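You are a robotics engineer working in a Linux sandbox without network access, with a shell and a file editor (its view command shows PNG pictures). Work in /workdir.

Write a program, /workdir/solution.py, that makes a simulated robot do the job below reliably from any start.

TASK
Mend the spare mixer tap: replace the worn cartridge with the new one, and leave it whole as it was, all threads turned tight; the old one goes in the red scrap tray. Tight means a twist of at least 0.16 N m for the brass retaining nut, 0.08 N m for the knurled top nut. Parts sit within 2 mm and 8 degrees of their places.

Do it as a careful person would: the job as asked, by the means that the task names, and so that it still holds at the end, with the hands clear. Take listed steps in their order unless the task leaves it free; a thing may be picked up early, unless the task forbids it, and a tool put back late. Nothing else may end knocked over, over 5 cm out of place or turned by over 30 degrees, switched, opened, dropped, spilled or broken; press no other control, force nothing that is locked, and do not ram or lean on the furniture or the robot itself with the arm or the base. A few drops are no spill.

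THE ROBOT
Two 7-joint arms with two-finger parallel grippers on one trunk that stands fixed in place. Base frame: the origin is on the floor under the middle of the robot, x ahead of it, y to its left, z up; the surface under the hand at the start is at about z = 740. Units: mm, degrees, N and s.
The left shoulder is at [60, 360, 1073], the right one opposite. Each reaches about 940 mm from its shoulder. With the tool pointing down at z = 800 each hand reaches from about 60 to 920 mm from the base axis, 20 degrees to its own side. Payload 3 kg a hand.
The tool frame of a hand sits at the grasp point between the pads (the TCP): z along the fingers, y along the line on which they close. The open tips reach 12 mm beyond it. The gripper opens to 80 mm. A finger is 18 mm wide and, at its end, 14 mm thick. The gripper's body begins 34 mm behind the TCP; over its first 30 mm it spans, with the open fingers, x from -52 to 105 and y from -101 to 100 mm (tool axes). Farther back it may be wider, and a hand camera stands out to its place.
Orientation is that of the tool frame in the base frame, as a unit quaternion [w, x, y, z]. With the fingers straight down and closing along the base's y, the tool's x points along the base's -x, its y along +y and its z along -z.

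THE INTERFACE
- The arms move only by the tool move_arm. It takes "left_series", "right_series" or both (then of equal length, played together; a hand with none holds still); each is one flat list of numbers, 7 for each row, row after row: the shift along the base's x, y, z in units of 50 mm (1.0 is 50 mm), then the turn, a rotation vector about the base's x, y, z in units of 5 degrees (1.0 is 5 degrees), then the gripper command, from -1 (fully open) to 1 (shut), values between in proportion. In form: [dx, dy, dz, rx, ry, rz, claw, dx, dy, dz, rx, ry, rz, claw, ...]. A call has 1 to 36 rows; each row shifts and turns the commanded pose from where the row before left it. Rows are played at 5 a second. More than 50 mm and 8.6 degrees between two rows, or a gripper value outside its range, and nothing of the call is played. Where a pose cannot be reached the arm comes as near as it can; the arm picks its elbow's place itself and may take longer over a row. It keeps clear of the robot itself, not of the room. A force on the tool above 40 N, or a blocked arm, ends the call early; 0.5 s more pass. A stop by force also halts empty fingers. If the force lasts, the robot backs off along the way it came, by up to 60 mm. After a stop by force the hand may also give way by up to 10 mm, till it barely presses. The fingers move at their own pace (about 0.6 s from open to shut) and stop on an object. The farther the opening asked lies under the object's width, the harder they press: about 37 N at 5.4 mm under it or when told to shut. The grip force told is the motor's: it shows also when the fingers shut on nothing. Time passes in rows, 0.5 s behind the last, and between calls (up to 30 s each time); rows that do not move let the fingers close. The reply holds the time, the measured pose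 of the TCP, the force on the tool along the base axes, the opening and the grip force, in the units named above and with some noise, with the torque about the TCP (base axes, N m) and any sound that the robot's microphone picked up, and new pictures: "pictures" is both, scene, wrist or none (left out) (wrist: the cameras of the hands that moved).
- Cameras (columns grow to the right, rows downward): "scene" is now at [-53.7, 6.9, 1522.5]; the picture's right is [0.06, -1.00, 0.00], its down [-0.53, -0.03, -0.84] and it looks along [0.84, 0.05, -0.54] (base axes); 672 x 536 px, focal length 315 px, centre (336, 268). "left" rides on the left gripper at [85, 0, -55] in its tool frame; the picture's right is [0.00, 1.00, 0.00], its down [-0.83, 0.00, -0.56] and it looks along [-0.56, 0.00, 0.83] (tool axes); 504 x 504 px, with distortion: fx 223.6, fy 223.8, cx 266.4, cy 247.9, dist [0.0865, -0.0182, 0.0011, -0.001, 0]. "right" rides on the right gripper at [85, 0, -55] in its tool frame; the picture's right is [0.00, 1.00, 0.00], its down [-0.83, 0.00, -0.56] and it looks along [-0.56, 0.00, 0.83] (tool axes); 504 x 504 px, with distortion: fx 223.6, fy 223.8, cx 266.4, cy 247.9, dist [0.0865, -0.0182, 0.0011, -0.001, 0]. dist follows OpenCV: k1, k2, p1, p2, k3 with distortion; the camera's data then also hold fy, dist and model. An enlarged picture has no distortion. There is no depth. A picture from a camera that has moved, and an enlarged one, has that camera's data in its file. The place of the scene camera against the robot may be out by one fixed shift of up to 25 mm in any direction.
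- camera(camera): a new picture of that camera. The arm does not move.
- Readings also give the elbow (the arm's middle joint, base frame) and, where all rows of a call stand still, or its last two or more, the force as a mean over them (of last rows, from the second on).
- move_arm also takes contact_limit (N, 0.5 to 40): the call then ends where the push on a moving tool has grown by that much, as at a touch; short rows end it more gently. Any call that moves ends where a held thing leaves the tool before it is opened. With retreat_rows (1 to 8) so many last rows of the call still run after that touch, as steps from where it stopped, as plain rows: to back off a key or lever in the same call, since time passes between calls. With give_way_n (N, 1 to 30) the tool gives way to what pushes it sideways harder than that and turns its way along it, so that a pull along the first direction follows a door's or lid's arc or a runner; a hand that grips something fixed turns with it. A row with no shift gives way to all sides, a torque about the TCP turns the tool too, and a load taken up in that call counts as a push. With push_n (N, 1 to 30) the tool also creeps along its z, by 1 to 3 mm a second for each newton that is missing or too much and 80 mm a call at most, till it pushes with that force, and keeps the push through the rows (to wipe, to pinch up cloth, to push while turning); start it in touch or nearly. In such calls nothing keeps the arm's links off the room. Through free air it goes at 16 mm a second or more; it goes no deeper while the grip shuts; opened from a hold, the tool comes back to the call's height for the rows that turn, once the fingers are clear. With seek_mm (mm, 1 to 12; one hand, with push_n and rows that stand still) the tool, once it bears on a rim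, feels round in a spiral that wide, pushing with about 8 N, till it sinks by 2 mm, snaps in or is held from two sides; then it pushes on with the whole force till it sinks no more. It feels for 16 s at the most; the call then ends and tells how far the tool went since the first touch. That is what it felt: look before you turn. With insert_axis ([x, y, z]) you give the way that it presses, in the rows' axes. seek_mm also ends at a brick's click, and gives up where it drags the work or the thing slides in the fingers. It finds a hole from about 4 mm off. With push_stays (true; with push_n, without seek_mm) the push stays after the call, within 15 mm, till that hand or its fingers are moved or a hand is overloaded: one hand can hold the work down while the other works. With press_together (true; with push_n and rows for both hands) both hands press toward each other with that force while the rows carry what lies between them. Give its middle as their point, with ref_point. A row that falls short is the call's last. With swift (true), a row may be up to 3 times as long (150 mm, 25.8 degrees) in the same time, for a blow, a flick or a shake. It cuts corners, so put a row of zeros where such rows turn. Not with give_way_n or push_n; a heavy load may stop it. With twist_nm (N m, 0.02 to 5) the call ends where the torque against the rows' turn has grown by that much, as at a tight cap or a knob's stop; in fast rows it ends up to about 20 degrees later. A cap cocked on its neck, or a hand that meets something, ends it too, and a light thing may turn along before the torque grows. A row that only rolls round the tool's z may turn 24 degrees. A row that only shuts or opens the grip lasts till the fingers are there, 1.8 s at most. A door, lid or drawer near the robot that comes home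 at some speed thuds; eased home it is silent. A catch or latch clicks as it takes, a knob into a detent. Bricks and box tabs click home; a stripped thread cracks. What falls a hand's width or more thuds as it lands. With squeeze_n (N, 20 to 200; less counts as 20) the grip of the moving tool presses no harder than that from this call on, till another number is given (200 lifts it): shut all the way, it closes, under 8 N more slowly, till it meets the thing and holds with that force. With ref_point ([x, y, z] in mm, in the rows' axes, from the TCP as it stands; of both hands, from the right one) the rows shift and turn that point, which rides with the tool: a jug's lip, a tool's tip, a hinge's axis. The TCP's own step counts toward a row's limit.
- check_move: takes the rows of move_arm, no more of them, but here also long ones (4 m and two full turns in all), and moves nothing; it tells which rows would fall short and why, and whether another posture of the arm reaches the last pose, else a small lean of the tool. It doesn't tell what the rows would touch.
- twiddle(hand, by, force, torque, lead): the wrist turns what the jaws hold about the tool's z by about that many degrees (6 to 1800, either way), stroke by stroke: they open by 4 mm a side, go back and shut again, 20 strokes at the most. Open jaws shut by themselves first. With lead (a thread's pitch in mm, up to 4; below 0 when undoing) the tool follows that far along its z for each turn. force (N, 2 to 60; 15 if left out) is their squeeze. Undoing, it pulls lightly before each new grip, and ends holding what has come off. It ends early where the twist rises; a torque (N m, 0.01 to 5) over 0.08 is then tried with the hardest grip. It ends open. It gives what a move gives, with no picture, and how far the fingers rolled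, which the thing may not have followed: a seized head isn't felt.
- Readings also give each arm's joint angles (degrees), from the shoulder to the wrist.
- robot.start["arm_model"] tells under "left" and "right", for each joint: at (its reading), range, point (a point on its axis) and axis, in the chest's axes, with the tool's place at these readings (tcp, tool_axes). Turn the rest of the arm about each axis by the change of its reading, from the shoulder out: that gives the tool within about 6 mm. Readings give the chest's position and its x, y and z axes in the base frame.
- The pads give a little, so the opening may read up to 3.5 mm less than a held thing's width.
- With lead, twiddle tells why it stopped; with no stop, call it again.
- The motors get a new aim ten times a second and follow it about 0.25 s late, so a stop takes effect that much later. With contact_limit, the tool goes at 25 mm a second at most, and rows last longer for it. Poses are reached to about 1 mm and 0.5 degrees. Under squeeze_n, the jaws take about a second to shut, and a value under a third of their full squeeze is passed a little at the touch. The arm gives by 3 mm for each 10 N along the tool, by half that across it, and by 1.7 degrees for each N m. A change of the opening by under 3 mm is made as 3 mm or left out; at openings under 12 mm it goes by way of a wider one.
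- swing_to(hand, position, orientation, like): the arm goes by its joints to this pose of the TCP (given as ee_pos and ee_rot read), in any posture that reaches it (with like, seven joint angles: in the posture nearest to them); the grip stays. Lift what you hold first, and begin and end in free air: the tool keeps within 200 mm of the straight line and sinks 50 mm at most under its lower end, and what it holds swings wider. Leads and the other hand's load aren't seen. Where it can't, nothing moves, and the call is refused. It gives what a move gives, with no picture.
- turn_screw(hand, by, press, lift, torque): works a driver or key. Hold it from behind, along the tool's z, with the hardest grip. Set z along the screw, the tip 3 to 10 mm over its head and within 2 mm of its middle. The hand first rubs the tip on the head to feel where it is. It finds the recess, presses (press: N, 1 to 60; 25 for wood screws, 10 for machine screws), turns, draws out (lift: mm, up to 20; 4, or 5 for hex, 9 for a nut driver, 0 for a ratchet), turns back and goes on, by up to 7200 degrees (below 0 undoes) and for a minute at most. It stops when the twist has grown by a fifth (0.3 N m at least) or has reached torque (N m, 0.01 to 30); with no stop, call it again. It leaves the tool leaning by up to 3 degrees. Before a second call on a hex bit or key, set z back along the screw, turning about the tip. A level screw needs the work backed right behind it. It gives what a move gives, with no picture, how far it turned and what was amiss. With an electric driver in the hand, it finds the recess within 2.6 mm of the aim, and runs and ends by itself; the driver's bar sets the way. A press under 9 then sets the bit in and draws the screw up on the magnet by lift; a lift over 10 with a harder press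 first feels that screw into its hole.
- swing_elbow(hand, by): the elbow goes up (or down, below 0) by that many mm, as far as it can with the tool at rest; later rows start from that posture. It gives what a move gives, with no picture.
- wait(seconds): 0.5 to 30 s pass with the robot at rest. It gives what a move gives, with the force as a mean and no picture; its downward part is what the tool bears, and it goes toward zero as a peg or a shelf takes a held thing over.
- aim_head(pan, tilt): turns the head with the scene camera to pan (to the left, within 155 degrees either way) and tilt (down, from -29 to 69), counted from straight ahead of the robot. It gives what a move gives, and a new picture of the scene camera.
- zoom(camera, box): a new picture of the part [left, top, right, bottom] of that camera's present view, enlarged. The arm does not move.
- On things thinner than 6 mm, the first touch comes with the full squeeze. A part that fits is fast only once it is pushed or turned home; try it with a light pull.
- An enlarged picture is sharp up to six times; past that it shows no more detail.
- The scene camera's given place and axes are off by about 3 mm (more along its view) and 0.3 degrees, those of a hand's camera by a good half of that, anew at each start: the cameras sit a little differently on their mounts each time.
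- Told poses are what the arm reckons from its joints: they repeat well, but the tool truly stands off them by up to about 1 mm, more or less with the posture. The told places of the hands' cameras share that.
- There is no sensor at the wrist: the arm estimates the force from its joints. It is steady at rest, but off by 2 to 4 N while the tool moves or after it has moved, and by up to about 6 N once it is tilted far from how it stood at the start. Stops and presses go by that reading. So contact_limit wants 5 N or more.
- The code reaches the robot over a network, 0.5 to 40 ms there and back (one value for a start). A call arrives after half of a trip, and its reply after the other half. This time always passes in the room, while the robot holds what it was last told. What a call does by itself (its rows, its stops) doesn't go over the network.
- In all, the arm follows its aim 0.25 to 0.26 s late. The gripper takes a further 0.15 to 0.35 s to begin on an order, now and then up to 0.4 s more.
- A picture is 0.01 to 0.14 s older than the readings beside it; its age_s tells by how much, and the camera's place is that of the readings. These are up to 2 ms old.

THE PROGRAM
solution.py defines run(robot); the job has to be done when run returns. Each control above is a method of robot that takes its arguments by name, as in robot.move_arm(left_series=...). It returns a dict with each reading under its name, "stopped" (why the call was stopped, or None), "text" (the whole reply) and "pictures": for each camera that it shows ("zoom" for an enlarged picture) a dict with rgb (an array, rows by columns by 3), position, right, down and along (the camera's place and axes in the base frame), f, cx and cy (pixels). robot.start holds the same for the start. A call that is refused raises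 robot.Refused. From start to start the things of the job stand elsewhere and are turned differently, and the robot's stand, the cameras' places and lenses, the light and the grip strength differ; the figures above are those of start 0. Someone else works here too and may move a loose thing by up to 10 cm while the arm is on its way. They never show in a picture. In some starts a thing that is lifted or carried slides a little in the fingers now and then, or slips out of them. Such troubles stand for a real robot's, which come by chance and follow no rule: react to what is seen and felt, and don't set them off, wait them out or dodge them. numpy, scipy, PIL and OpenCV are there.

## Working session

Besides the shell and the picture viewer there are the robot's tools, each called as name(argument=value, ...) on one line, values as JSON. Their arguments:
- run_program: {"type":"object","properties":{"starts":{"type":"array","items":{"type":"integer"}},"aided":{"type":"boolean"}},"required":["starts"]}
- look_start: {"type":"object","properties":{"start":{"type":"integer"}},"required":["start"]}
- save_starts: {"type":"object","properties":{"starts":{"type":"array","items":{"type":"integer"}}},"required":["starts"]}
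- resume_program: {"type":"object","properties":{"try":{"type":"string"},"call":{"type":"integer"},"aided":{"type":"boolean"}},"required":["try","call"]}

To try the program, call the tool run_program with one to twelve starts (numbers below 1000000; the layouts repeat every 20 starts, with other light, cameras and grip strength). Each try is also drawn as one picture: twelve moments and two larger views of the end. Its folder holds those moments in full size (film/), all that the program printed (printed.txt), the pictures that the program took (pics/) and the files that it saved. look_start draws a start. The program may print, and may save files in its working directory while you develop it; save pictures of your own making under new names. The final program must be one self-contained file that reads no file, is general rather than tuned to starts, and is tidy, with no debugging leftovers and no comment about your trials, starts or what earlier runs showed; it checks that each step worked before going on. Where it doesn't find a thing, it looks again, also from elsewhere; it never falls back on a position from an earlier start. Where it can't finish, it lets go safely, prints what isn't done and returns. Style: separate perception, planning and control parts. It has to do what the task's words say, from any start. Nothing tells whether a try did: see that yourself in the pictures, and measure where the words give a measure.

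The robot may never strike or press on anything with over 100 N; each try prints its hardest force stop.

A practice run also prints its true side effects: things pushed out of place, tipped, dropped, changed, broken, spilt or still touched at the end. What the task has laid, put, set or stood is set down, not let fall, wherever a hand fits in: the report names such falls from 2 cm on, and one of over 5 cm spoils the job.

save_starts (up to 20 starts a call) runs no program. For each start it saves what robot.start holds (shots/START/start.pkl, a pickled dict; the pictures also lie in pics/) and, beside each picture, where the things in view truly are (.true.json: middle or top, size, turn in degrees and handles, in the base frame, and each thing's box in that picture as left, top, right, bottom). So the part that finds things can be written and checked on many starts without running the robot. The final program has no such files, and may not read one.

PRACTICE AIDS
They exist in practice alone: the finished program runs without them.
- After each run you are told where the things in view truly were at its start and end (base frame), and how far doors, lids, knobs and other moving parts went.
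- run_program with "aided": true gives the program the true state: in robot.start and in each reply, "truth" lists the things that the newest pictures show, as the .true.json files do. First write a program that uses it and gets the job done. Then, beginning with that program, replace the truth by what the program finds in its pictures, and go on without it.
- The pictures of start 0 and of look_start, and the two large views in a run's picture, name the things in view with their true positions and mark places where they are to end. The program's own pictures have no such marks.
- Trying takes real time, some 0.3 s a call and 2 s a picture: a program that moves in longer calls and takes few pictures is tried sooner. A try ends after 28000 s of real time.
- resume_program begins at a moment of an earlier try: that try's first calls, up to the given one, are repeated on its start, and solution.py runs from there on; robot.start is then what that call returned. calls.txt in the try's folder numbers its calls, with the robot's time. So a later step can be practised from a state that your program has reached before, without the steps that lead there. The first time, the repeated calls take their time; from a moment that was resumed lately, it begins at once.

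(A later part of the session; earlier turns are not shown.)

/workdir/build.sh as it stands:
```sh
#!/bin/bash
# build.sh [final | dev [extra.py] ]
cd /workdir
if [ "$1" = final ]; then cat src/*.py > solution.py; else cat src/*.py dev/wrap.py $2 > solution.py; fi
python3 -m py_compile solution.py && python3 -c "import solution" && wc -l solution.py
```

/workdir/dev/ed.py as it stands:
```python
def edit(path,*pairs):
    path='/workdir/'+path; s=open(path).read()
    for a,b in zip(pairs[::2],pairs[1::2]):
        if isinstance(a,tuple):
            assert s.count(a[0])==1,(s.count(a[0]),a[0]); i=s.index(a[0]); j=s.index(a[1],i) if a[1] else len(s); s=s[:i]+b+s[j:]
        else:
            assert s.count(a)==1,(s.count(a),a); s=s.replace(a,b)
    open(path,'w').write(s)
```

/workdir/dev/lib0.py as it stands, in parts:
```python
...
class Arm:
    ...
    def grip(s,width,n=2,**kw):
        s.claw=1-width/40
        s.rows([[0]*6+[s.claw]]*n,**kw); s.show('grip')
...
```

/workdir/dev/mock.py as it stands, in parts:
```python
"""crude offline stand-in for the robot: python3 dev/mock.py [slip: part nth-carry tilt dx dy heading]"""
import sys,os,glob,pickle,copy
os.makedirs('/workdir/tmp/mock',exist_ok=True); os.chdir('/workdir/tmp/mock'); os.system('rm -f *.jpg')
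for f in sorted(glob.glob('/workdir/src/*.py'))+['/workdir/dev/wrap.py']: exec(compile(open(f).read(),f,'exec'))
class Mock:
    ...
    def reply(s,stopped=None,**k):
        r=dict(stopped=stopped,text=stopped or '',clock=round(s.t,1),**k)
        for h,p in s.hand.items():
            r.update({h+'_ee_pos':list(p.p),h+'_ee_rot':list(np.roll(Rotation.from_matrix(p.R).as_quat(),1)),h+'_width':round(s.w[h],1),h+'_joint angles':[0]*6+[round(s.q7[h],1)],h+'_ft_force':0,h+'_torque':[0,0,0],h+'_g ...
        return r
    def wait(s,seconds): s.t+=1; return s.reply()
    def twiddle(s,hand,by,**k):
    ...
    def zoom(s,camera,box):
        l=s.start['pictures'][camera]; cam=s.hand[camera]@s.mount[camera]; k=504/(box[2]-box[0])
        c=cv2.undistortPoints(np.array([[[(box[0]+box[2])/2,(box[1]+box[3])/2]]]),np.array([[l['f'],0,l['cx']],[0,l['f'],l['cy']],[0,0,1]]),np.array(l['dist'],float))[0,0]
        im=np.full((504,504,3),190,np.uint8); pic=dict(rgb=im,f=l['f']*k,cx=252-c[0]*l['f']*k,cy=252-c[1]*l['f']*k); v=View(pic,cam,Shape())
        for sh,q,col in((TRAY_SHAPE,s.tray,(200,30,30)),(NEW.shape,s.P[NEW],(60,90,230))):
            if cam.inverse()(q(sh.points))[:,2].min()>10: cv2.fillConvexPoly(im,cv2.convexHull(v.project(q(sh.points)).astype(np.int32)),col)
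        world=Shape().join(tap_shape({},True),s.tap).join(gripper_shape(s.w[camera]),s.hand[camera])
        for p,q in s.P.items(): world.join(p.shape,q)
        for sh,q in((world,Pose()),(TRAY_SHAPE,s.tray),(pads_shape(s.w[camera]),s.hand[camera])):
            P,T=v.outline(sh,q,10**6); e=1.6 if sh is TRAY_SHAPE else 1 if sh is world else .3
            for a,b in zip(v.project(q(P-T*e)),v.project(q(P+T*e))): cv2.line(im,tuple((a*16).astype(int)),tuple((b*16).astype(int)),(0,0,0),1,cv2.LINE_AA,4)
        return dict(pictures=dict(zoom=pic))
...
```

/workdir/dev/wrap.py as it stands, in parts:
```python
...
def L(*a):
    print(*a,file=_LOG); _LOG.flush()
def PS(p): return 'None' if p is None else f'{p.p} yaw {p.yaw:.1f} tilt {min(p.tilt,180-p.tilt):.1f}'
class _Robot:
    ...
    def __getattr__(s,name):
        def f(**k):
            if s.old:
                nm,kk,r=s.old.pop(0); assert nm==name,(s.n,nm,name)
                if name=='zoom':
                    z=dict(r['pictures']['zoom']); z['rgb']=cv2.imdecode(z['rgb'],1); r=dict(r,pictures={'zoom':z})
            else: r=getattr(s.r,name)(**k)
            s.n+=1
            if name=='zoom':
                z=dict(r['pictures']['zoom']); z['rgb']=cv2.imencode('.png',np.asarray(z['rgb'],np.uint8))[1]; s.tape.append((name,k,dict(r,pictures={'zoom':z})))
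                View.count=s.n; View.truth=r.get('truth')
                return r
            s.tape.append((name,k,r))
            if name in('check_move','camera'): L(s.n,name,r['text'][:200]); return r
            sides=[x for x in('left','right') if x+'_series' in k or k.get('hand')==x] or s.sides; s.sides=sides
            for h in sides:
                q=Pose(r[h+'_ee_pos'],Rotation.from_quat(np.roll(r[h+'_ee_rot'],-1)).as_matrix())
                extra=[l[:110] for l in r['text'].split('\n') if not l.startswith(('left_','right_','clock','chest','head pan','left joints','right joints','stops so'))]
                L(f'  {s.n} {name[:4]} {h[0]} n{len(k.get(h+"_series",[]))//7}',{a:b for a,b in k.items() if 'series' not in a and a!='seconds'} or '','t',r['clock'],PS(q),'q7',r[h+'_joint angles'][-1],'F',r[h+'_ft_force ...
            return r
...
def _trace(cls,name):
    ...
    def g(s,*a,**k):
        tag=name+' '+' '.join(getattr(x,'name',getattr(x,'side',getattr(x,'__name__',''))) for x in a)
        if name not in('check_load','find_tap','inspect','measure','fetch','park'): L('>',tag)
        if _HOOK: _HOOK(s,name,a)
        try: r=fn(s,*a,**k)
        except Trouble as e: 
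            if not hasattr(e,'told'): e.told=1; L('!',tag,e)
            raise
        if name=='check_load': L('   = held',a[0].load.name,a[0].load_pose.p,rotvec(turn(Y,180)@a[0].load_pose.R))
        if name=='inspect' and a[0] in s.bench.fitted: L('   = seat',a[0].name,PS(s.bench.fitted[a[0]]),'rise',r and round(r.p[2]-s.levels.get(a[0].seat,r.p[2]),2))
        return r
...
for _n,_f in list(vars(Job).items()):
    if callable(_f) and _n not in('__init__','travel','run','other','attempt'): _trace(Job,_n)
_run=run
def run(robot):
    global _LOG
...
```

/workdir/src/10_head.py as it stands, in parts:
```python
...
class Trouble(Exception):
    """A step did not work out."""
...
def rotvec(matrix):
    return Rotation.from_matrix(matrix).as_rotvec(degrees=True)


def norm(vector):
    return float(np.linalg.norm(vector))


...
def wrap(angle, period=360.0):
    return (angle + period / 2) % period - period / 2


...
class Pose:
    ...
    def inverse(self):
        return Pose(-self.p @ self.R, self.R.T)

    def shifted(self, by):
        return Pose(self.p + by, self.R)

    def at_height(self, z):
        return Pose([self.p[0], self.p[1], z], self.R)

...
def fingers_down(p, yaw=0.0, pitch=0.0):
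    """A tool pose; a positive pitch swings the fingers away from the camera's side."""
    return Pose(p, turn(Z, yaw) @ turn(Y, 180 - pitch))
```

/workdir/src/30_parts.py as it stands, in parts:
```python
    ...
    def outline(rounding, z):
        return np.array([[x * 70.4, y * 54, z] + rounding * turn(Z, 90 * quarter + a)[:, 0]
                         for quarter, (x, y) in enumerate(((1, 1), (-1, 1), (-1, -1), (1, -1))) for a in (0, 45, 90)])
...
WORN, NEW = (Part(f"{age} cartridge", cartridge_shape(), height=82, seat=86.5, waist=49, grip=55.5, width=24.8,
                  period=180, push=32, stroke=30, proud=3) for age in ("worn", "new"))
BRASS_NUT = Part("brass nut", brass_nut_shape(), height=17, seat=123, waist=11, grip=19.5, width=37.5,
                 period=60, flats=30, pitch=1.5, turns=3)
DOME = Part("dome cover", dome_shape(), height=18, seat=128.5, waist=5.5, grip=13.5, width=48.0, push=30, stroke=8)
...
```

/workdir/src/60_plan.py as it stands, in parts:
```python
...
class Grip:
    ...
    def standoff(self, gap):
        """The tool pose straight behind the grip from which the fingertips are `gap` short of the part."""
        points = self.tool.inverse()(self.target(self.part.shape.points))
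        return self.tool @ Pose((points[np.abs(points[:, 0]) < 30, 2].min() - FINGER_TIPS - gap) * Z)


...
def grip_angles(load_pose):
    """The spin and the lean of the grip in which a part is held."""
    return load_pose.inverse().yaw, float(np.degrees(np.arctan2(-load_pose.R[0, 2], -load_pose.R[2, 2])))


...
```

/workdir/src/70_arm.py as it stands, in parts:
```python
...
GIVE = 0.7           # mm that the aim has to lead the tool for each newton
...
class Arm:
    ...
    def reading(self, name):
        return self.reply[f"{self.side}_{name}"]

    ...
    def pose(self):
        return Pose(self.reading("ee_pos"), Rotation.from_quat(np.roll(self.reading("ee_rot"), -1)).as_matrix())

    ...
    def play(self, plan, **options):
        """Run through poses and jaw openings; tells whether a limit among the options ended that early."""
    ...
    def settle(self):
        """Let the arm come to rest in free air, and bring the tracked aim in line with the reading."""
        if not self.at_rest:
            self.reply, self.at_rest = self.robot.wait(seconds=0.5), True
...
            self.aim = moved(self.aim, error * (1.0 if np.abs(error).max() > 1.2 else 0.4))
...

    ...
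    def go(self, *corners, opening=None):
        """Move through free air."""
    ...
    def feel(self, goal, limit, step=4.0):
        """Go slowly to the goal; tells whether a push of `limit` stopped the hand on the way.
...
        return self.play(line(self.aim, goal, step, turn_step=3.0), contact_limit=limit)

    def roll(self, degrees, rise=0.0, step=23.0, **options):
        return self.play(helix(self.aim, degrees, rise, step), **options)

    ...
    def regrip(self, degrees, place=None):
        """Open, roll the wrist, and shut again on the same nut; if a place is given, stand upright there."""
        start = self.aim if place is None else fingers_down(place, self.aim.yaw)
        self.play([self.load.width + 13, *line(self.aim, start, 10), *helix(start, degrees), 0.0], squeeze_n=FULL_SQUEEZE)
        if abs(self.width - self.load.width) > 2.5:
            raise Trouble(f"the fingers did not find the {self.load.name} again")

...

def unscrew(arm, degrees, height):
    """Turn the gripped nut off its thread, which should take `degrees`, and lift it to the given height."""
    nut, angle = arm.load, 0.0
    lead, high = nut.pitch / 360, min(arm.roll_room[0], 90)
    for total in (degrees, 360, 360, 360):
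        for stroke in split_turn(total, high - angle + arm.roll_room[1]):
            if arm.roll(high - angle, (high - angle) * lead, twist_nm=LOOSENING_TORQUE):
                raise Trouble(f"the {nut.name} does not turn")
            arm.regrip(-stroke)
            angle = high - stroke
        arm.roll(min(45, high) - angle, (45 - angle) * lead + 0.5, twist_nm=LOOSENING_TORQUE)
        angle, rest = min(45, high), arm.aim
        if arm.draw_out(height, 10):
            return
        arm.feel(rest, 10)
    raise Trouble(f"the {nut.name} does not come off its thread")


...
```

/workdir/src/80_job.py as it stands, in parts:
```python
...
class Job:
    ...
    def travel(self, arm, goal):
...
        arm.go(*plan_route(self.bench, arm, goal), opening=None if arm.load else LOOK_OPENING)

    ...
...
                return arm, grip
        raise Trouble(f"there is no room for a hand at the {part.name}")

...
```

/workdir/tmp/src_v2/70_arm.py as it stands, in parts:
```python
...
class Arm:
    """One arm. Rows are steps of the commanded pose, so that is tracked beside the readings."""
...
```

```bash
    """Arms, preferred in the given order, with unlike grips on a loose part that there is room for; the best first."""
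    target, offered = bench.loose[part], []
    things = np.vstack([bench.points(without=part), target(part.shape.points[::3])])
    floor = min(bench.table + TRAY_FLOOR * bench.in_tray(part), target(part.shape.points)[:, 2].min())
    ways = [(grip_cost(bench, part, *angles, pitch), *angles) for angles in itertools.product(range(-180, 180, 5), repeat=2)]
    options = sorted((cost + 40 * rank + 12 * shallow + 30 * tight, rank, spin, lean, depth, slack)
                     for cost, spin, lean in ways if cost < np.inf for rank in range(len(arms))
                     for shallow, depth in enumerate((4, 7, 10) if lean else (None,)) for tight, slack in enumerate((20, 10)))
    for _, rank, *figures in options:
        arm, grip = arms[rank], grip_on(part, target, *figures)
        if (-170 < grip.tool.yaw < 92 + bearing(arm, target.p) and not overreach(arm, grip.tool)
                and all(other is not arm or norm(rotvec(tool.R @ grip.tool.R.T)) > 18 for other, tool in offered)
                and has_room(grip.tool, grip.opening, things, floor)):
            offered.append((arm, grip.tool))
            yield arm, grip


def plan_rest(bench, arm, place):
    """Tool poses that put the load down at a place, as squarely as the bulk of the hand allows; the best first."""
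    part, held, (spin, lean) = arm.load, arm.load_pose, grip_angles(arm.load_pose)
    wanted = np.clip(rest_pitch(part, lean), -STEEPEST, STEEPEST)
    if abs(wanted) < 20:
        yaws = [bench.tap.yaw + 50 * (part is LEVER and abs(spin) > 90), bearing(arm, place)]
    else:
        inward = -90 * arm.sign * np.sign(wanted)
        yaws = [inward, inward / 2, bearing(arm, place), -inward]
    things = bench.points()
    for pitch, yaw in itertools.product(np.linspace(wanted, 0, 12), yaws):
        tool = fingers_down(0 * Z, yaw, pitch)
        tool = tool.shifted(place - np.r_[tool(held(part.middle))[:2], tool(held(part.shape.points))[:, 2].min()])
        if not pitch or (has_room(tool.shifted(2 * Z), round(arm.width), things, place[2]) and not overreach(arm, tool)):
            yield tool


def plan_fitting(bench, arm):
    """The held part's pose on the tap, and the tool pose for that. At full stretch the hand does not lean back."""
    part, held = arm.load, arm.load_pose
    spin = (bench.tap.inverse() @ arm.pose @ held).yaw
    seat = upright(part.seat * Z, spin - wrap(spin, part.period) if part.period else spin)
    tool = bench.tap @ seat @ held.inverse()
    if overreach(arm, tool) and grip_angles(held)[1] < 0:
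        tool = fingers_down(bench.tap(seat.p) - fingers_down(0 * Z, tool.yaw)(held.p), tool.yaw)
    return seat, tool


def plan_handover(bench, giver):
    """Where two hands meet face to face, so that a part that is held by its foot is taken by its top."""
    meeting = Pose([440, 0, bench.table + 290], turn(X, 90 * giver.sign) @ turn(Y, 180))
    taking = grip_on(giver.load, giver.load_pose, grip_angles(giver.load_pose)[0] - stagger(giver.load)).tool
    offers = [meeting @ upright(0 * Z, half_turn) @ taking.inverse() for half_turn in (0, 180)]
    return max(offers, key=lambda offer: offer.R[2, 0]), meeting


def free_spot(bench, arms, room):
    """A bare place in front of the tap that these arms reach, with `room` round it and nothing under the way there."""
    reference = bench.tap(-170 * X)
    overviews = [view for view in bench.overviews if view.shows(reference)]
    things = KDTree(np.vstack([bench.points(), *bench.taken, *bench.lost.values()])[:, :2])
    underway = KDTree([bench.tap(-100 * X)[:2], *(pose.p[:2] for pose in bench.loose.values())])

    def cost(spot):
        crowding = room - things.query(spot[:2])[0]
        passing = 50 - underway.query(np.linspace(bench.tap.p, spot, 30)[:, :2])[0].min()
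        stretch = max(level_distance(arm.shoulder, spot) for arm in arms)
        return (level_distance(spot, bench.tap.p) + 0.3 * stretch + 10 * max(0, stretch - REACH + 60)
                + 20 * max(0, crowding) + 3 * max(0, passing)
                + 1500 * min([clutter(view, spot, reference) for view in overviews], default=0))
    return min((bench.tap([x, y, 0]) for x in range(-200, -320, -30) for y in steps(330, 15)), key=cost)


def plan_scrapping(bench, arms):
    """The arm, the place in the tray and the hand's pitch for the worn cartridge; a leaning hand reaches farther."""
    for pitch, share, arm in itertools.product((0, 30), (0, 1), arms):
        place = bench.tray(share * np.sign(bench.tray.inverse()(arm.shoulder)) * [25, 12, 0] + TRAY_FLOOR * Z)
        if not overreach(arm, fingers_down(place + WORN.grip * Z + 10 * X, bearing(arm, place), pitch)):
            return arm, place, pitch
    raise Trouble("the scrap tray is out of reach")


def split_turn(total, longest):
    """Wrist strokes that add up to `total`, each a multiple of 60 degrees so that flats are met again."""
    sixths = int(np.ceil(total / 60))
    return [60 * len(share) for share in np.array_split(range(sixths), int(np.ceil(sixths / (longest // 60))))]
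E
cat > tmp/e1.py <<'E'
import sys; sys.path.insert(0,'/workdir/dev')
from ed import edit
edit('src/10_head.py','import itertools\nfrom dataclasses','import functools\nimport itertools\nfrom collections import Counter\nfrom contextlib import suppress\nfrom dataclasses',
 'from scipy.spatial.transform','from scipy.spatial import KDTree\nfrom scipy.spatial.transform',
 'class Lost(Trouble):','class OutOfReach(Trouble):\n    """An arm fell short of a pose."""\n\n\nclass Lost(Trouble):',
 'def angle_between(','def level_distance(a, b):\n    return norm((np.asarray(a) - b)[:2])\n\n\ndef angle_between(',
 'def upright(','''def moved(pose, twist):
    """The pose after a shift and a turn, given as six numbers in the base frame."""
    return Pose(pose.p + twist[:3], turn(twist[3:], 1) @ pose.R)


def twist_between(start, end):
    return np.r_[end.p - start.p, rotvec(end.R @ start.R.T)]


def upright(''')
edit('src/50_fit.py',('def moved(','def edge_offsets'),'')
edit('src/30_parts.py','Pose(56.4 * Z, turn(Y, 15.8 - 90))','SPOUT',
 '    pitch: float = 0.0\n','    proud: float = 1.0      # how far over its seat it may stand till the next part is on\n    pitch: float = 0.0\n',
 'TRAY_FLOOR, TRAY_RIM, HOLDER','SPOUT = Pose(56.4 * Z, turn(Y, 15.8 - 90))\nTRAY_FLOOR, TRAY_RIM, HOLDER',
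 'push=30, stroke=30)','push=32, stroke=30, proud=3)',
 'width=41.5, period=360, flats=180, push=14)','width=41.5,\n             period=360, flats=180, push=14, stroke=7, proud=2.5)',
 'grip=14.0, width=22.6','grip=15.5, width=22.6',
 'TRAY_SHAPE = ','ASSEMBLED = {part: Pose(part.seat * Z) for part in (WORN, BRASS_NUT, DOME, LEVER, TOP_NUT)}\nTRAY_SHAPE = ')
edit('src/55_eye.py',
 '''            fit = best(fit, search(views, part.shape, swung, [9 * across, 12 * along], freedoms, keep=5))
''','''            slid = [pose.shifted(part.height / 8 * along) for pose in swung]
            fit = best(fit, search(views, part.shape, slid, [9 * across, (8 + part.height / 8) * along], freedoms, keep=5))
''',
 '    def held_pose(self):','''    def finger_corners(self):
        return [self.arm.pose(list(itertools.product(*box))) for box in finger_boxes(self.arm.width)]

    def held_pose(self):''',
 ('def measure_neck(','def measure_fitted'),'''def measure_neck(view, fitted, tap):
    """The tap's pose, refined by a close picture of its top if that is clear."""
    fit = search([view], tap_shape(fitted, False), [tap], [X, Y, Z], SHIFTS, step=1)
    return moved(tap, twist_between(tap, fit.pose) / 2) if fit.score > 0.7 and norm(fit.pose.p - tap.p) < 1.5 else tap


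''',
 'def attitudes(','''def measure_loose(view, part, known):
    """A part on the table, measured anew; the flat ones look much the same upside down, so that is tried too."""
    fit = fit_part(view, part, known, span=9)
    if fit.score < 0.75 and part.length < 60:
        flipped = fit_part(view, part, known @ Pose(part.height * Z, turn(X, 180)), span=9)
        fit = flipped if flipped.score > fit.score + 0.08 else fit
    return squared(part, fit.pose) if fit.score > LIKELY else None


def squared(part, pose):
    """The pose made level, where the part stands nearly flat on its foot or its head."""
    axis = pose.R[:, 2] * np.sign(pose.R[2, 2])
    if angle_between(axis, Z) > 6 or (part is LEVER and pose.tilt > 3):
        return pose
    R = turn(unit(np.cross(axis, Z)), angle_between(axis, Z)) @ pose.R
    return Pose(pose(part.middle) - R @ part.middle, R)


def is_new_cartridge(views, pose):
    """The two cartridges differ only in that the new one has a blue body."""
    points = pose(Shape(4.0).rings(*[(17.5, z) for z in range(8, 34, 4)]).points)
    return np.mean([is_blue(*sample(view.rgb, view.project(points)).astype(float).T) for view in views]) > 0.15


def attitudes(''',
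 ('    whole = sum(','def changes'),'''    if part in (WORN, NEW) and is_new_cartridge(views, fit.pose) != (part is NEW):
        return Fit(fit.pose, 0.0)
    whole = sum(len(part.shape.seen_from(fit.pose.inverse()(view.camera.p))[0]) for view in views)
    return Fit(squared(part, fit.pose), fit.score * min(1.0, fit.count / (0.6 * whole)), fit.count)


''',
 'def changes(before, now, table, known):','def changes(before, now, tap, known):',
 '''    corners = np.float32(now.middle''','''    def place_of(uv):
        high = now.on_level(uv, table + PLATE_TOP + 20)
        return high if (np.abs(tap.inverse()(high)[:2]) < PLATE).all() else now.on_level(uv, table + 15)

    table = tap.p[2]
    corners = np.float32(now.middle''',
 'now.on_level((column, row), table + 25)','place_of((column, row))')
edit('src/70_arm.py',
 'HEX_TORQUE, KNURL_TORQUE, LOOSENING_TORQUE = 0.5, 0.12, 0.9\n','HEX_TORQUE, KNURL_TORQUE, LOOSENING_TORQUE = 0.5, 0.12, 0.9\nUSUAL_POSTURE = [0, -12, 0, 130, 0, 60, 0]\nMOST_ROWS = 36\n',
 '        self.load, self.load_pose = None, None\n','        self.load, self.load_pose, self.fell_short = None, None, False\n',
 ('    def play(','    def go('),'''    @property
    def contorted(self):
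        angles = self.reading("joint angles")
        return self.fell_short or abs(angles[0]) > 70 or abs(angles[2]) > 55

    def _series(self, plan):
        """The rows for a list of poses and jaw openings, with the aim and the opening at which they end."""
        rows, aim, opening = [], self.aim, self.opening
        for entry in plan:
            goal, opening = (entry, opening) if isinstance(entry, Pose) else (aim, entry)
            rows += [*twist_between(aim, goal) / (50, 50, 50, 5, 5, 5), 1 - 2 * opening / FULL_OPENING]
            aim = goal
        return {f"{self.side}_series": [float(x) for x in rows]}, aim, opening

    def reaches(self, corners):
        try:
            return "fall short" not in self.robot.check_move(**self._series(corners)[0])["text"]
        except self.robot.Refused:
            return False

    def play(self, plan, **options):
        """Run through poses and jaw openings; tells whether a limit among the options ended that early."""
        for first in range(0, len(plan), MOST_ROWS):
            series, aim, opening = self._series(plan[first:first + MOST_ROWS])
            self.reply = self.robot.move_arm(**series, **options)
            stopped, short = self.reply["stopped"], "out of reach" in self.reply["text"]
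            self.aim, self.opening, self.at_rest = self.pose if stopped or short else aim, opening, False
            self.check_hold()
            if stopped and ("asked" in stopped or ("contact_limit" in options and "force" in stopped)):
                return True
            if short:
                self.fell_short = True
                raise OutOfReach(f"the {self.side} arm fell short of its goal")
            if stopped:
                raise Trouble(f"the {self.side} arm was {stopped}")
        return False

    def check_hold(self):
        """Make sure that shut jaws still hold their load."""
        if self.load and not self.opening:
            if self.reading("grip_force") < 10:
                self.reply = self.robot.move_arm(**self._series([0.0])[0])
            if self.width < 3:
                part, self.load = self.load, None
                raise Lost(part, self.pose.p, "slipped out of the fingers")

    def settle(self):
        """Let the arm come to rest in free air, and bring the tracked aim in line with the reading."""
        if not self.at_rest:
            self.reply, self.at_rest = self.robot.wait(seconds=0.5), True
            error = twist_between(self.aim, self.pose)
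            self.aim = moved(self.aim, error * (1.0 if np.abs(error).max() > 1.2 else 0.4))
            self.check_hold()

    def swing(self, pose):
        """Go by the joints to a pose high in free air, ending in the usual posture."""
        orientation = np.roll(Rotation.from_matrix(pose.R).as_quat(), 1).tolist()
        with suppress(self.robot.Refused):
            self.reply = self.robot.swing_to(hand=self.side, position=pose.p.tolist(), orientation=orientation, like=USUAL_POSTURE)
        self.aim, self.at_rest, self.fell_short = self.pose, False, False
        self.free_place, self.free_wrist = self.aim.p, self.wrist

''',
 ('    def feel(','    def roll('),'''    def feel(self, goal, limit, step=4.0):
        """Go slowly to the goal; tells whether a push of `limit` stopped the hand on the way.
        The push counts from the start of a call, so the whole way has to fit into one."""
        step = max(step, norm(goal.p - self.aim.p) / MOST_ROWS)
        return self.play(line(self.aim, goal, step, turn_step=3.0), contact_limit=limit)

''',
 ('    def grasp(','    def regrip('),'''    def grasp(self, grip):
        """Slide the open fingers over a part from straight behind the grip, and shut them."""
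        part = grip.part
        self.go(grip.standoff(8), opening=grip.opening)
        self.settle()
        if self.feel(grip.tool, 10) and norm(self.pose.p - grip.tool.p) > 3:
            raise Trouble(f"the fingers met something on the way to the {part.name}")
        self.play([0.0], squeeze_n=FULL_SQUEEZE)
        if not -2.5 < self.width - part.width < 11:
            raise Trouble(f"the fingers shut to {self.width:.1f} mm, which is not the {part.name}")
        self.load, self.load_pose = part, self.pose.inverse() @ grip.target

''')
E
python3 tmp/e1.py
cat > src/80_job.py <<'E'


# ======================================================================== the job

TRIES = 10
LOOK_OPENING = 66.0


class Job:
    def __init__(self, robot):
        self.robot, self.bench = robot, Bench()
        self.arms = [Arm(robot, side) for side in ("left", "right")]        # the one that works on the tap comes first
        self.eyes = {arm: Eye(robot, arm) for arm in self.arms}
        self.lookouts = []                  # arms and poses, each with its picture of the table as it was at first
        self.misses = Counter()             # part -> how often in a row it could not be picked up

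    def other(self, arm):
        return self.arms[arm is self.arms[0]]

    def rest(self, arm):
        pose = rest_pose(arm)
        if norm(arm.aim.p - pose.p) > 20:
            with suppress(OutOfReach):
                arm.go(*plan_route(self.bench, arm, pose))
        if arm.contorted:
            arm.swing(pose)

    def get_ready(self, arm):
        """Have the other arm out of the way, and this one in a posture that leaves its joints room."""
        self.rest(self.other(arm))
        if arm.contorted:
            self.rest(arm)

    def travel(self, arm, goal):
        self.get_ready(arm)
        arm.go(*plan_route(self.bench, arm, goal), opening=None if arm.load else LOOK_OPENING)

    def can_travel(self, arm, goal, then):
        self.get_ready(arm)
        return arm.reaches([*plan_route(self.bench, arm, goal), then])

    # ---------------------------------------------------------------- looking

    def survey(self):
        """Calibrate the cameras, and find the tap, the new cartridge and the scrap tray."""
        bench, uncalibrated = self.bench, set(self.arms)
        for poses in zip(*map(survey_poses, self.arms)):
            views = {}
            for arm, pose in zip(self.arms, poses):
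                arm.go(pose)
                if arm in uncalibrated and self.eyes[arm].calibrate():
                    uncalibrated.remove(arm)
                views[arm] = self.eyes[arm].look(pose.at_height(bench.table).p + 60 * X, 330)
            bench.overviews += views.values()
            bench.tap = bench.tap or spot_tap(views.values(), bench.fitted, bench.table)
            for arm, view in views.items():
                bench.tray = bench.tray or spot_tray(self.eyes[arm], view, bench.table)
                bench.holder = bench.holder or spot_spare(self.eyes[arm], view, bench.table)
            if bench.tap and bench.tray and bench.holder and not uncalibrated:
                bench.loose[NEW] = bench.holder
                self.arms.sort(key=lambda arm: level_distance(arm.shoulder, bench.tap.p))
                return
        raise Trouble("the tap, the new cartridge or the scrap tray is not to be seen")

    def look_out(self, arm, pose):
        self.travel(arm, pose)
        return self.eyes[arm].look(pose(70 * Z), 600)

    def note_table(self):
        """Take pictures of the table while nothing has been moved yet."""
        self.lookouts = [(arm, pose, self.look_out(arm, pose))
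                         for arm in self.arms[::-1] for pose in lookout_poses(self.bench, arm)]
        self.bench.overviews += [view for *_, view in self.lookouts]

    def find_tap(self):
        """Hover over the tap and measure where it stands. Sightings that agree are averaged."""
        arm, bench = self.arms[0], self.bench
        for aside in (0, 0, 30, -30):
            self.travel(arm, within_reach(arm, bench.tap @ fingers_down([0, aside, OVER_TAP])))
            seen = measure_stand(self.eyes[arm], bench.fitted, bench.tap)
            if seen:
                change = twist_between(bench.tap, seen)
                bench.tap = moved(bench.tap, change / 4) if norm(change) < 2.2 else seen
                if norm(change) < 15:
                    return
        raise Trouble("the tap is not to be seen")

    def inspect(self, part):
        """Measure the topmost part on the tap; gives its pose, or None if it is not there."""
        self.find_tap()
        bench, view = self.bench, self.eyes[self.arms[0]].look(self.bench.tap(150 * Z), 40)
        bench.tap = measure_neck(view, bench.fitted, bench.tap)
        pose = measure_fitted(view, part, bench.fitted, bench.tap)
        if pose:
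            bench.forget(part)
            bench.fitted[part] = bench.tap.inverse() @ pose
        return pose

    def measure(self, arm, part, just_found=False):
        """Measure a loose part from where the hand is."""
        known = self.bench.loose[part]
        pose = measure_loose(self.close_view(arm, known(part.middle), part.radius + 18, part), part, known)
        if not (pose or just_found):
            raise Lost(part, known.p, "is not where it was")
        self.bench.loose[part] = pose or known

    def close_view(self, arm, place, radius, part):
        """A picture in which to look for a part on the table, with allowance for what the other things hide."""
        bench, view = self.bench, self.eyes[arm].look(place, radius)
        others = [(other.shape, pose) for other, pose in bench.loose.items() if other is not part]
        view.erase(TRAY_SHAPE, bench.tray)
        for shape, pose in ((tap_shape(bench.fitted, True), bench.tap), *others):
            if level_distance(pose.p, place) < radius + 110:
                view.erase(shape, pose)
                view.blocker.join(shape, pose, edges=False)
        return view

    def find_tray(self, arm):
        bench, eye = self.bench, self.eyes[arm]
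        for aside in (0, 60, -60):
            self.travel(arm, within_reach(arm, fingers_down(bench.tray.p + [-50, aside, OVER_TAP])))
            tray = spot_tray(eye, eye.look(bench.tray.p, 260), bench.table)
            if tray:
                bench.tray = tray
                return
        raise Trouble("the scrap tray is not to be seen")

    def examine(self, part, place):
        """The best fit of a part that may lie anyhow near a place."""
        bench, views = self.bench, []
        arm = min(self.arms, key=lambda arm: level_distance(arm.shoulder, place))
        for viewpoint in close_viewpoints(bench, place):
            self.travel(arm, within_reach(arm, viewpoint))
            views.append(self.close_view(arm, place, 80, part))
        levels = [TRAY_FLOOR / 2, PLATE_TOP][:2 if level_distance(place, bench.tap.p) < 140 else 1]
        return fit_stray(views, part, place, np.add(bench.table, levels))

    def hunt(self, part):
        """Look for a lost part on the tap, and wherever the table no longer looks as it did at first."""
        bench, last, sightings, fit = self.bench, self.bench.lost[part], [], Fit(None, 0.0)
        if level_distance(last, bench.tap.p) < 60 and self.inspect(part):
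            return
        for arm, pose, before in self.lookouts[::-1]:
            now = self.look_out(arm, pose)
            sightings += changes(before, now, bench.tap, bench.expected_changes() + self.eyes[arm].finger_corners())
        for place in places_to_search(bench, sightings, last):
            if fit.score < SURE:
                with suppress(OutOfReach):
                    fit = max(fit, self.examine(part, place), key=lambda found: found.score)
        if fit.score < FAINT:
            raise Trouble(f"the {part.name} is nowhere to be seen")
        bench.forget(part)
        bench.loose[part] = fit.pose
        bench.strays.add(part)

    def check_load(self, arm):
        """Measure how the part sits in the fingers; tells whether the picture showed it."""
        pose = self.eyes[arm].held_pose()
        if not pose:
            arm.play([0.0])
        arm.load_pose = pose or arm.load_pose
        return bool(pose)

    # ---------------------------------------------------------------- handling

    def take_off(self, part):
        arm, bench, pose = self.arms[0], self.bench, self.inspect(part)
        if not pose:
            raise Lost(part, bench.tap.p, "is not on the tap")
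        rise, spin = bench.fitted[part].p[2] - part.seat, bench.tap.yaw - pose.yaw
        arm.grasp(grip_on(part, pose, spin - wrap(spin, part.period) if part.period else spin))
        if part.pitch:
            unscrew(arm, max(60, 360 * (part.turns - max(0, rise - 0.6) / part.pitch)), bench.table + OVER_TAP)
        elif not arm.draw_out(bench.table + OVER_TAP, 21):
            raise Trouble(f"the {part.name} does not come off")
        bench.forget(part)
        return arm

    def choose_grip(self, part, arms, pitch):
        """The best grip that an arm can get to. One that has failed twice makes way for the next."""
        for arm, grip in itertools.islice(plan_grips(self.bench, arms, part, pitch), (self.misses[part] - 1) // 2 % 3, 40):
            if self.can_travel(arm, grip.standoff(20), grip.tool):
                return arm, grip
        raise Trouble(f"there is no room for a hand at the {part.name}")

    def pick_up(self, part, arms, pitch):
        bench, just_found = self.bench, part in self.bench.strays
        bench.strays.discard(part)
        self.misses[part] += 1
        arm, grip = self.choose_grip(part, arms, pitch)
        self.travel(arm, grip.standoff(20))
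        self.measure(arm, part, just_found)
        grip = adjusted(bench, arm, grip, pitch)
        arm.grasp(grip)
        if not arm.draw_out(arm.aim.p[2] + (22 if grip.tool.tilt > 160 else 6), 15):
            raise Trouble(f"the {part.name} is stuck")
        bench.forget(part)
        self.misses[part] = 0
        return arm

    def take(self, part, arm, pitch=0):
        """Take a part from where it is, with this arm if that can be done; gives the arm that holds it."""
        return self.take_off(part) if part in self.bench.fitted else self.pick_up(part, [arm, self.other(arm)], pitch)

    def choose_rest(self, arm, place):
        for tool in plan_rest(self.bench, arm, place):
            if self.can_travel(arm, tool.shifted(HOVER * Z), tool):
                return tool
        self.bench.taken.append(place)
        raise Trouble(f"the {arm.load.name} cannot be brought to its place")

    def set_down(self, arm, place):
        part, bench = arm.load, self.bench
        self.travel(arm, self.choose_rest(arm, place).shifted(HOVER * Z))
        seen = self.check_load(arm)
        goal = self.choose_rest(arm, place)
        if norm(rotvec(goal.R @ arm.aim.R.T)) > 8 or arm.aim.p[2] < goal.p[2] + 10:
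            self.travel(arm, goal.shifted(HOVER * Z))
        if not arm.feel(goal.shifted(3 * Z), 10, 5):
            arm.feel(goal.shifted(-10 * Z), 7, 1)
        elif seen and arm.pose.p[2] > goal.p[2] + 8:
            bench.taken.append(place)
            raise Trouble(f"something is in the way where the {part.name} is to stand")
        bench.loose[part] = arm.pose @ arm.load_pose
        if bench.loose[part].tilt < 45:
            bench.loose[part] = upright(place, bench.loose[part].yaw)
        arm.withdraw()

    def park(self, arm, *others):
        """Set the load down on the table, within reach of the other arms given; if it is upside down, turn it first."""
        if can_hand_over(arm):
            arm = self.hand_over(arm)
        leaning = abs(grip_angles(arm.load_pose)[1]) > 20
        self.set_down(arm, free_spot(self.bench, [arm, *others], 125 if leaning else 82))

    def hand_over(self, giver):
        part, taker = giver.load, self.other(giver)
        self.check_load(giver)
        offer, meeting = plan_handover(self.bench, giver)
        self.travel(giver, offer)
        giver.settle()
        taker.go(meeting @ Pose(-150 * Z), meeting @ Pose(-45 * Z), opening=LOOK_OPENING)
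        expected = giver.pose @ giver.load_pose
        fit = fit_part(self.eyes[taker].look(expected(part.middle), part.radius + 18), part, expected, span=5)
        pose = fit.pose if fit.score > LIKELY else expected
        taker.grasp(grip_on(part, pose, (pose.inverse() @ meeting).yaw))
        giver.free_place = giver.aim(-120 * Z)
        giver.withdraw()
        return taker

    def fetch(self, arm, part, pitch=0):
        """Get a part into this arm's hand, by way of the table if it lies wrong or out of that arm's reach."""
        for _ in range(5):
            holder = self.take(part, arm, pitch)
            will_do = part is WORN and abs(rest_pitch(part, grip_angles(holder.load_pose)[1]) - pitch) < 10
            if holder is arm and (will_do or (not pitch and has_working_grip(arm))):
                return
            self.park(holder, arm)
        raise Trouble(f"the {part.name} cannot be gripped as it has to be")

    # ---------------------------------------------------------------- steps

    def remove(self, part):
        bench, arm = self.bench, self.arms[0]
        if part in bench.fitted or (part in bench.strays and bench.is_in_the_way(part)):
            self.park(self.take(part, arm), arm)

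    def scrap(self, part):
        bench = self.bench
        arm, _, pitch = plan_scrapping(bench, self.arms)
        if part in bench.strays or not bench.in_tray(part):
            self.fetch(arm, part, pitch)
            self.find_tray(arm)
            self.set_down(arm, plan_scrapping(bench, [arm])[1])
        self.find_tray(arm)
        self.measure(arm, part)
        if not bench.in_tray(part):
            raise Trouble(f"the {part.name} is not in the scrap tray")

    def install(self, part):
        arm, bench = self.arms[0], self.bench
        self.fetch(arm, part)
        self.find_tap()
        if not (self.check_load(arm) and has_working_grip(arm)):
            raise Trouble(f"the {part.name} has shifted in the fingers")
        bench.fitted[part], goal = plan_fitting(bench, arm)
        put_on(arm, goal)
        if part.pitch:
            screw_on(arm, bench.tap((part.seat + part.grip) * Z))
        arm.withdraw()
        if not self.inspect(part):
            raise Lost(part, bench.tap.p, "did not stay on the tap")
        askew = part.period >= 180 and abs(wrap(bench.fitted[part].yaw, part.period)) > 6.5
        if bench.fitted[part].p[2] > part.seat + part.proud or askew:
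            raise Trouble(f"the {part.name} is not home")

    def stand_clear(self):
        for arm in self.arms:
            self.rest(arm)

    # ---------------------------------------------------------------- recovery

    def free_hands(self):
        """Bring both hands back to free air, empty; what does not rest on something is set down first."""
        bench = self.bench
        for arm in sorted(self.arms, key=lambda arm: arm.load is not None):
            if arm.load in bench.fitted and arm.draw_out(bench.table + OVER_TAP, 10):
                bench.forget(arm.load)
            if arm.load and arm.load not in (*bench.fitted, *bench.loose):
                self.check_load(arm)
                self.park(arm)
            else:
                arm.withdraw()

    def attempt(self, step, *arguments):
        """Do a step, recovering from what goes wrong; tells whether it worked."""
        for retry in range(TRIES):
            try:
                if retry:
                    self.free_hands()
                    for part in list(self.bench.lost):
                        self.hunt(part)
                step(*arguments)
                return True
            except (Trouble, self.robot.Refused) as trouble:
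                print(f"Setback: {trouble}")
                if isinstance(trouble, Lost):
                    self.bench.forget(trouble.part)
                    self.bench.lost[trouble.part] = trouble.place
        return False

    def give_up(self):
        for step in (self.free_hands, self.stand_clear):
            try:
                step()
            except (Trouble, self.robot.Refused) as trouble:
                print(f"While clearing the hands: {trouble}")

    def run(self):
        covers = (TOP_NUT, LEVER, DOME, BRASS_NUT)
        agenda = ([(self.remove, part) for part in covers] + [(self.scrap, WORN)]
                  + [(self.install, part) for part in (NEW, *covers[::-1])])
        if self.attempt(self.survey) and self.attempt(self.note_table):
            while agenda and self.attempt(*agenda[0]):
                del agenda[0]
            if agenda or not self.attempt(self.stand_clear):
                self.give_up()
        undone = ", ".join(f"{step.__name__} the {part.name}" for step, part in agenda)
        print(f"Not done: {undone}." if agenda else "The tap is mended, and the worn cartridge is in the scrap tray.")


def run(robot):
    Job(robot).run()
E
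```

```text
(no output)
```

```bash
cd /workdir && cat > tmp/e2.py <<'E'
import sys; sys.path.insert(0,'/workdir/dev')
from ed import edit
edit('src/80_job.py','''        grip = adjusted(bench, arm, grip, pitch)
''','''        arm, grip = self.choose_grip(part, [arm], pitch)
        if norm(rotvec(grip.tool.R @ arm.aim.R.T)) > 15:
            self.travel(arm, grip.standoff(20))
''')
edit('src/70_arm.py','def unscrew(','''def put_on(arm, goal):
    """Lower the held part along the tap's axis, and press it onto its seat or the start of its thread."""
    part = arm.load
    thread = part.pitch * part.turns
    arm.go(goal.at_height(arm.aim.p[2]))
    arm.settle()
    if not arm.feel(goal.shifted((thread + part.stroke + 2) * Z), 12, 3):
        for _ in range(2):
            arm.feel(goal.shifted(-(part.push * GIVE + 3) * Z), part.push, 1.0)
            if arm.pose.p[2] < goal.p[2] + thread + part.proud + 1:
                return
    raise Trouble(f"the {part.name} does not go on")


def unscrew(''')
edit('dev/mock.py','P,T=v.outline(sh,q,10**6)','P,T=v.outline(sh,q)',"h+'_grip_force':0","h+'_grip_force':38",
 '    def wait(s',"""    def check_move(s,**k): return dict(text='every row is in reach')
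    def swing_to(s,hand,position,orientation,like): s.hand[hand]=fingers_down(position); s.q7[hand]=0; return s.reply()
    def wait(s""")
edit('dev/wrap.py',"if name in('check_move','camera'): L(s.n,name,r['text'][:200]); return r","""if name in('check_move','camera'):
                if 'every row' not in r['text']: L(' ',s.n,name,r['text'][:200])
                return r""",
 ",'rise',r and round(r.p[2]-s.levels.get(a[0].seat,r.p[2]),2))",",'tap',PS(s.bench.tap))\n        if name=='choose_grip': L('   = grip',r[0].side,PS(r[1].tool),'spin, lean',np.round(grip_angles(r[1].tool.inverse()@r[1].target)),'open',r[1].opening)\n        if name=='examine': L('   = examined',a[1],round(r.score,2),PS(r.pose),round(r.pose.tilt))",
 "'measure','fetch','park')","'measure','fetch','park','choose_grip','choose_rest','take','examine')",
 "'other','attempt')","'other','attempt','rest','get_ready','can_travel','close_view','look_out')",
 "_run=run\n","""_put=put_on
def put_on(arm,goal):
    try: _put(arm,goal)
    finally: L('   = put',arm.pose.p-goal.p)
_run=run
""")
E
python3 tmp/e2.py && time python3 dev/mock.py; grep -v '^  [0-9]\|^    #' tmp/mock/log.txt | head -80
```

```text
The tap is mended, and the worn cartridge is in the scrap tray.
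429.5999999999907 dict_values([np.float64(0.7727272727274004), np.float64(0.0)])
worn cartridge [  -0.01 -295.01    4.  ] yaw 0.0 tilt 0.0
brass nut [  0.02  -0.   122.3 ] yaw 0.8 tilt 0.0
dome cover [  0.03  -0.01 128.5 ] yaw -0.0 tilt 0.0
lever [  0.03  -0.01 147.  ] yaw 0.0 tilt 0.0
top nut [  0.09  -0.02 161.  ] yaw -9.9 tilt 0.0
new cartridge [ 0.04 -0.   86.5 ] yaw 0.0 tilt 0.0
> survey 
> note_table 
> remove top nut
> take_off top nut
   = seat top nut [ -0.09   0.06 161.21] yaw -0.1 tilt 0.0 tap [734.03 177.94 734.34] yaw 6.7 tilt 0.0
   ~ released top nut [733.94 178.05 895.69] yaw 91.9 tilt 0.0
   ~ released top nut [733.99 178.02 896.36] yaw 31.9 tilt 0.0
   ~ released top nut [733.99 177.97 897.02] yaw -28.1 tilt 0.0
   ~ released top nut [733.95 177.93 897.69] yaw -88.1 tilt 0.0
   ~ released top nut [733.89 177.96 898.36] yaw -148.1 tilt 0.0
> set_down left 
   = held top nut [ 0.02 -0.   15.89] [ 0.   -0.03 -0.05]
   ~ released top nut [521.46 273.76 734.28] yaw 6.7 tilt 0.0
> remove lever
> take_off lever
   = seat lever [ -0.03   0.02 147.08] yaw -0.0 tilt 0.0 tap [734.   177.98 734.44] yaw 6.7 tilt 0.0
> set_down left 
   = held lever [-0.01 -0.   13.81] [ 0.   -0.01 -0.  ]
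   ~ released lever [549.41  35.44 734.43] yaw 6.7 tilt 0.0
> remove dome cover
> take_off dome cover
   = seat dome cover [ -0.02   0.01 128.54] yaw -0.0 tilt 0.0 tap [733.99 177.99 734.49] yaw 6.7 tilt 0.0
> set_down left 
   = held dome cover [-0.02  0.   13.52] [ 0.   -0.02 -0.  ]
   ~ released dome cover [509.09 378.09 734.48] yaw 6.7 tilt 0.0
> remove brass nut
> take_off brass nut
   = seat brass nut [  0.   0. 123.] yaw -0.0 tilt 0.0 tap [733.99 177.99 734.5 ] yaw 6.7 tilt 0.0
   ~ released brass nut [733.99 178.   857.85] yaw 91.9 tilt 0.0
   ~ released brass nut [734.  178.  859.1] yaw 31.9 tilt 0.0
   ~ released brass nut [734.   178.   860.35] yaw -28.1 tilt 0.0
   ~ released brass nut [733.99 177.99 861.36] yaw -148.1 tilt 0.0
> set_down left 
   = held brass nut [ 0.02  0.   20.18] [ 0.   -0.    0.02]
   ~ released brass nut [533.63 169.53 733.78] yaw 6.7 tilt 0.0
> scrap worn cartridge
> take_off worn cartridge
   = seat worn cartridge [-0.02  0.   86.53] yaw -0.0 tilt 0.0 tap [733.99 177.99 734.51] yaw 6.7 tilt 0.0
> set_down left 
   = held worn cartridge [-0.04 -0.   55.55] [ 0.   -0.02 -0.07]
   ~ released worn cartridge [561.63 -68.82 734.52] yaw 6.7 tilt 0.0
> pick_up worn cartridge  
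   = grip right [561.64 -68.83 790.01] yaw 6.6 tilt 0.0 spin, lean [0. 0.] open 44.8
   = grip right [561.63 -68.83 789.99] yaw 6.7 tilt 0.0 spin, lean [-0.  0.] open 44.8
> find_tray right
> set_down right 
   = held worn cartridge [ 0.01  0.   55.48] [ 0.   -0.01  0.02]
   ~ released worn cartridge [ 768.41 -114.99  738.5 ] yaw 6.7 tilt 0.0
> find_tray right
> install new cartridge
> pick_up new cartridge  
   = grip left [703.22 441.38 794.56] yaw 10.8 tilt 0.0 spin, lean [0. 0.] open 44.8
   = grip left [703.06 441.18 795.01] yaw 10.7 tilt 0.0 spin, lean [0. 0.] open 44.8
   = held new cartridge [ 0.02 -0.   55.49] [-0.    0.01 -0.03]
   = put [0.   0.   0.11]
   ~ released new cartridge [734.04 178.   821.09] yaw 6.7 tilt 0.0
   = seat new cartridge [ 0.    0.   86.54] yaw 0.0 tilt 0.0 tap [733.99 177.99 734.52] yaw 6.7 tilt 0.0
> install brass nut
> pick_up brass nut  
   = grip left [533.61 169.53 754.  ] yaw 6.7 tilt 0.0 spin, lean [0. 0.] open 57.5
   = grip left [533.61 169.53 753.32] yaw 6.7 tilt 0.0 spin, lean [-0.  0.] open 57.5
   = held brass nut [ 0.   0.  19.5] [ 0.   -0.01  0.  ]
   = put [0.   0.   3.84]
   ~ released brass nut [734.02 178.   861.33] yaw 6.7 tilt 0.0
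   ~ released brass nut [733.99 178.01 860.86] yaw 92.1 tilt 0.0
   ~ released brass nut [733.98 177.98 859.85] yaw -150.3 tilt 0.0
   ~ released brass nut [734.01 177.98 858.85] yaw -30.5 tilt 0.0
   ~ released brass nut [733.99 178.01 857.85] yaw 89.5 tilt 0.0
   ~ released brass nut [734.02 178.   857.5 ] yaw 7.5 tilt 0.0
   = seat brass nut [ -0.02   0.01 122.59] yaw 0.7 tilt 0.0 tap [734.03 177.99 734.21] yaw 6.7 tilt 0.0
> install dome cover
> pick_up dome cover  
   = grip left [509.08 378.08 747.99] yaw 6.7 tilt 0.0 spin, lean [-0.  0.] open 68.0
   = grip left [509.07 378.08 748.02] yaw 6.7 tilt 0.0 spin, lean [-0.  0.] open 68.0
   = held dome cover [-0.01  0.   13.51] [-0.   -0.02 -0.  ]
   = put [0. 0. 0.]
   ~ released dome cover [734.03 177.99 862.75] yaw 6.7 tilt 0.0
   = seat dome cover [ -0.01  -0.   128.63] yaw 0.0 tilt 0.0 tap [734.02 177.99 734.4 ] yaw 6.7 tilt 0.0
> install lever
> pick_up lever  
real	0m30.403s
user	0m32.757s
sys	0m0.130s
```

```bash
cd /workdir && cat > dev/pull.py <<'E'
_draw_out=Arm.draw_out
def _stepwise(s,height,limit):
    if limit==21 and s.load in (DOME,WORN):
        F=[]; s.settle(); F.append(s.reading('ft_force')[2])
        for i in range(20):
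            s.play([s.aim.shifted(1.0*Z)]); F.append(s.reading('ft_force')[2])
            if 'pop' in s.reply['text'] or F[-1]<-24 or (i>5 and F[-1]>min(F[:-3])): break
        print('pull',s.load.name,min(F),F[0],len(F))
    return _draw_out(s,height,limit)
Arm.draw_out=_stepwise
_unscrew=unscrew
def unscrew(arm,degrees,height):
    if arm.load is BRASS_NUT:
        T=[arm.reading('torque')[2]]
        for i in range(8): arm.roll(1.0); T.append(arm.reading('torque')[2])
        arm.roll(52); arm.regrip(-60); print('break',T)
    return _unscrew(arm,degrees,height)
E
./build.sh dev dev/pull.py
```

```text
1855 solution.py
```

run_program(starts=[0,2], aided=true)

```text
start 0: the program ran to its end; ended at 764 s after 455 calls; force stops 0; side effects: none; picture: runs/031_start0/film.png
truly, at the start (base frame, mm): spare mixer tap middle [813.0, 119.0, 803.0], turned -93.0 degrees; new cartridge middle [839.0, 378.0, 785.0], turned -93.0 degrees; tap lever middle [792.0, 120.0, 897.0], turned -93.0 degrees; dome cover middle [824.0, 118.0, 877.0], turned -93.0 degrees; knurled top nut middle [824.0, 118.0, 907.0], turned -93.0 degrees; red scrap tray top [823.0, -185.0, 743.0], turned -68.0 degrees
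truly, at the end (base frame, mm): spare mixer tap middle [814.0, 120.0, 803.0], turned -95.0 degrees; new cartridge middle [825.0, 119.0, 867.0], turned -98.0 degrees; tap lever middle [793.0, 124.0, 897.0], turned -98.0 degrees; dome cover middle [825.0, 119.0, 877.0], turned -93.0 degrees; knurled top nut middle [825.0, 119.0, 907.0], turned -93.0 degrees; worn cartridge middle [823.0, -185.0, 785.0], turned -93.0 degrees; red scrap tray top [823.0, -185.0, 743.0], turned -68.0 degrees
Setback: the lever slipped out of the fingers
pull dome cover -10.9 0.0 6
break [0.18, -0.1, 0.03, 0.15, -0.01, -0.05, 0.15, -0.06, 0.13]
pull worn cartridge -7.9 1.1 15
Setback: the fingers shut to 18.0 mm, which is not the lever
Setback: the fingers shut to 17.7 mm, which is not the lever
Setback: the lever slipped out of the fingers
The tap is mended, and the worn cartridge is in the scrap tray.

start 2: the program ran to its end; ended at 740 s after 439 calls; force stops 0; side effects: none; picture: runs/031_start2/film.png
truly, at the start (base frame, mm): spare mixer tap middle [799.0, 135.0, 813.0], turned -92.0 degrees; new cartridge middle [824.0, 402.0, 795.0], turned -81.0 degrees; tap lever middle [778.0, 136.0, 907.0], turned -92.0 degrees; dome cover middle [810.0, 135.0, 887.0], turned -92.0 degrees; knurled top nut middle [810.0, 135.0, 917.0], turned -92.0 degrees; red scrap tray top [806.0, -174.0, 753.0], turned -99.0 degrees; scrap tray middle [806.0, -174.0, 762.0], turned -99.0 degrees
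truly, at the end (base frame, mm): spare mixer tap middle [799.0, 135.0, 813.0], turned -92.0 degrees; new cartridge middle [810.0, 135.0, 877.0], turned -91.0 degrees; tap lever middle [778.0, 136.0, 907.0], turned -92.0 degrees; dome cover middle [810.0, 135.0, 887.0], turned -100.0 degrees; knurled top nut middle [810.0, 135.0, 917.0], turned -76.0 degrees; worn cartridge middle [805.0, -173.0, 795.0], turned -98.0 degrees; red scrap tray top [806.0, -174.0, 753.0], turned -99.0 degrees
Setback: the lever slipped out of the fingers
pull dome cover -12.8 0.6 8
break [0.17, -0.13, -0.14, -0.06, -0.07, -0.11, -0.11, -0.07, -0.03]
pull worn cartridge -13.4 1.8 14
Setback: the lever slipped out of the fingers
The tap is mended, and the worn cartridge is in the scrap tray.
```

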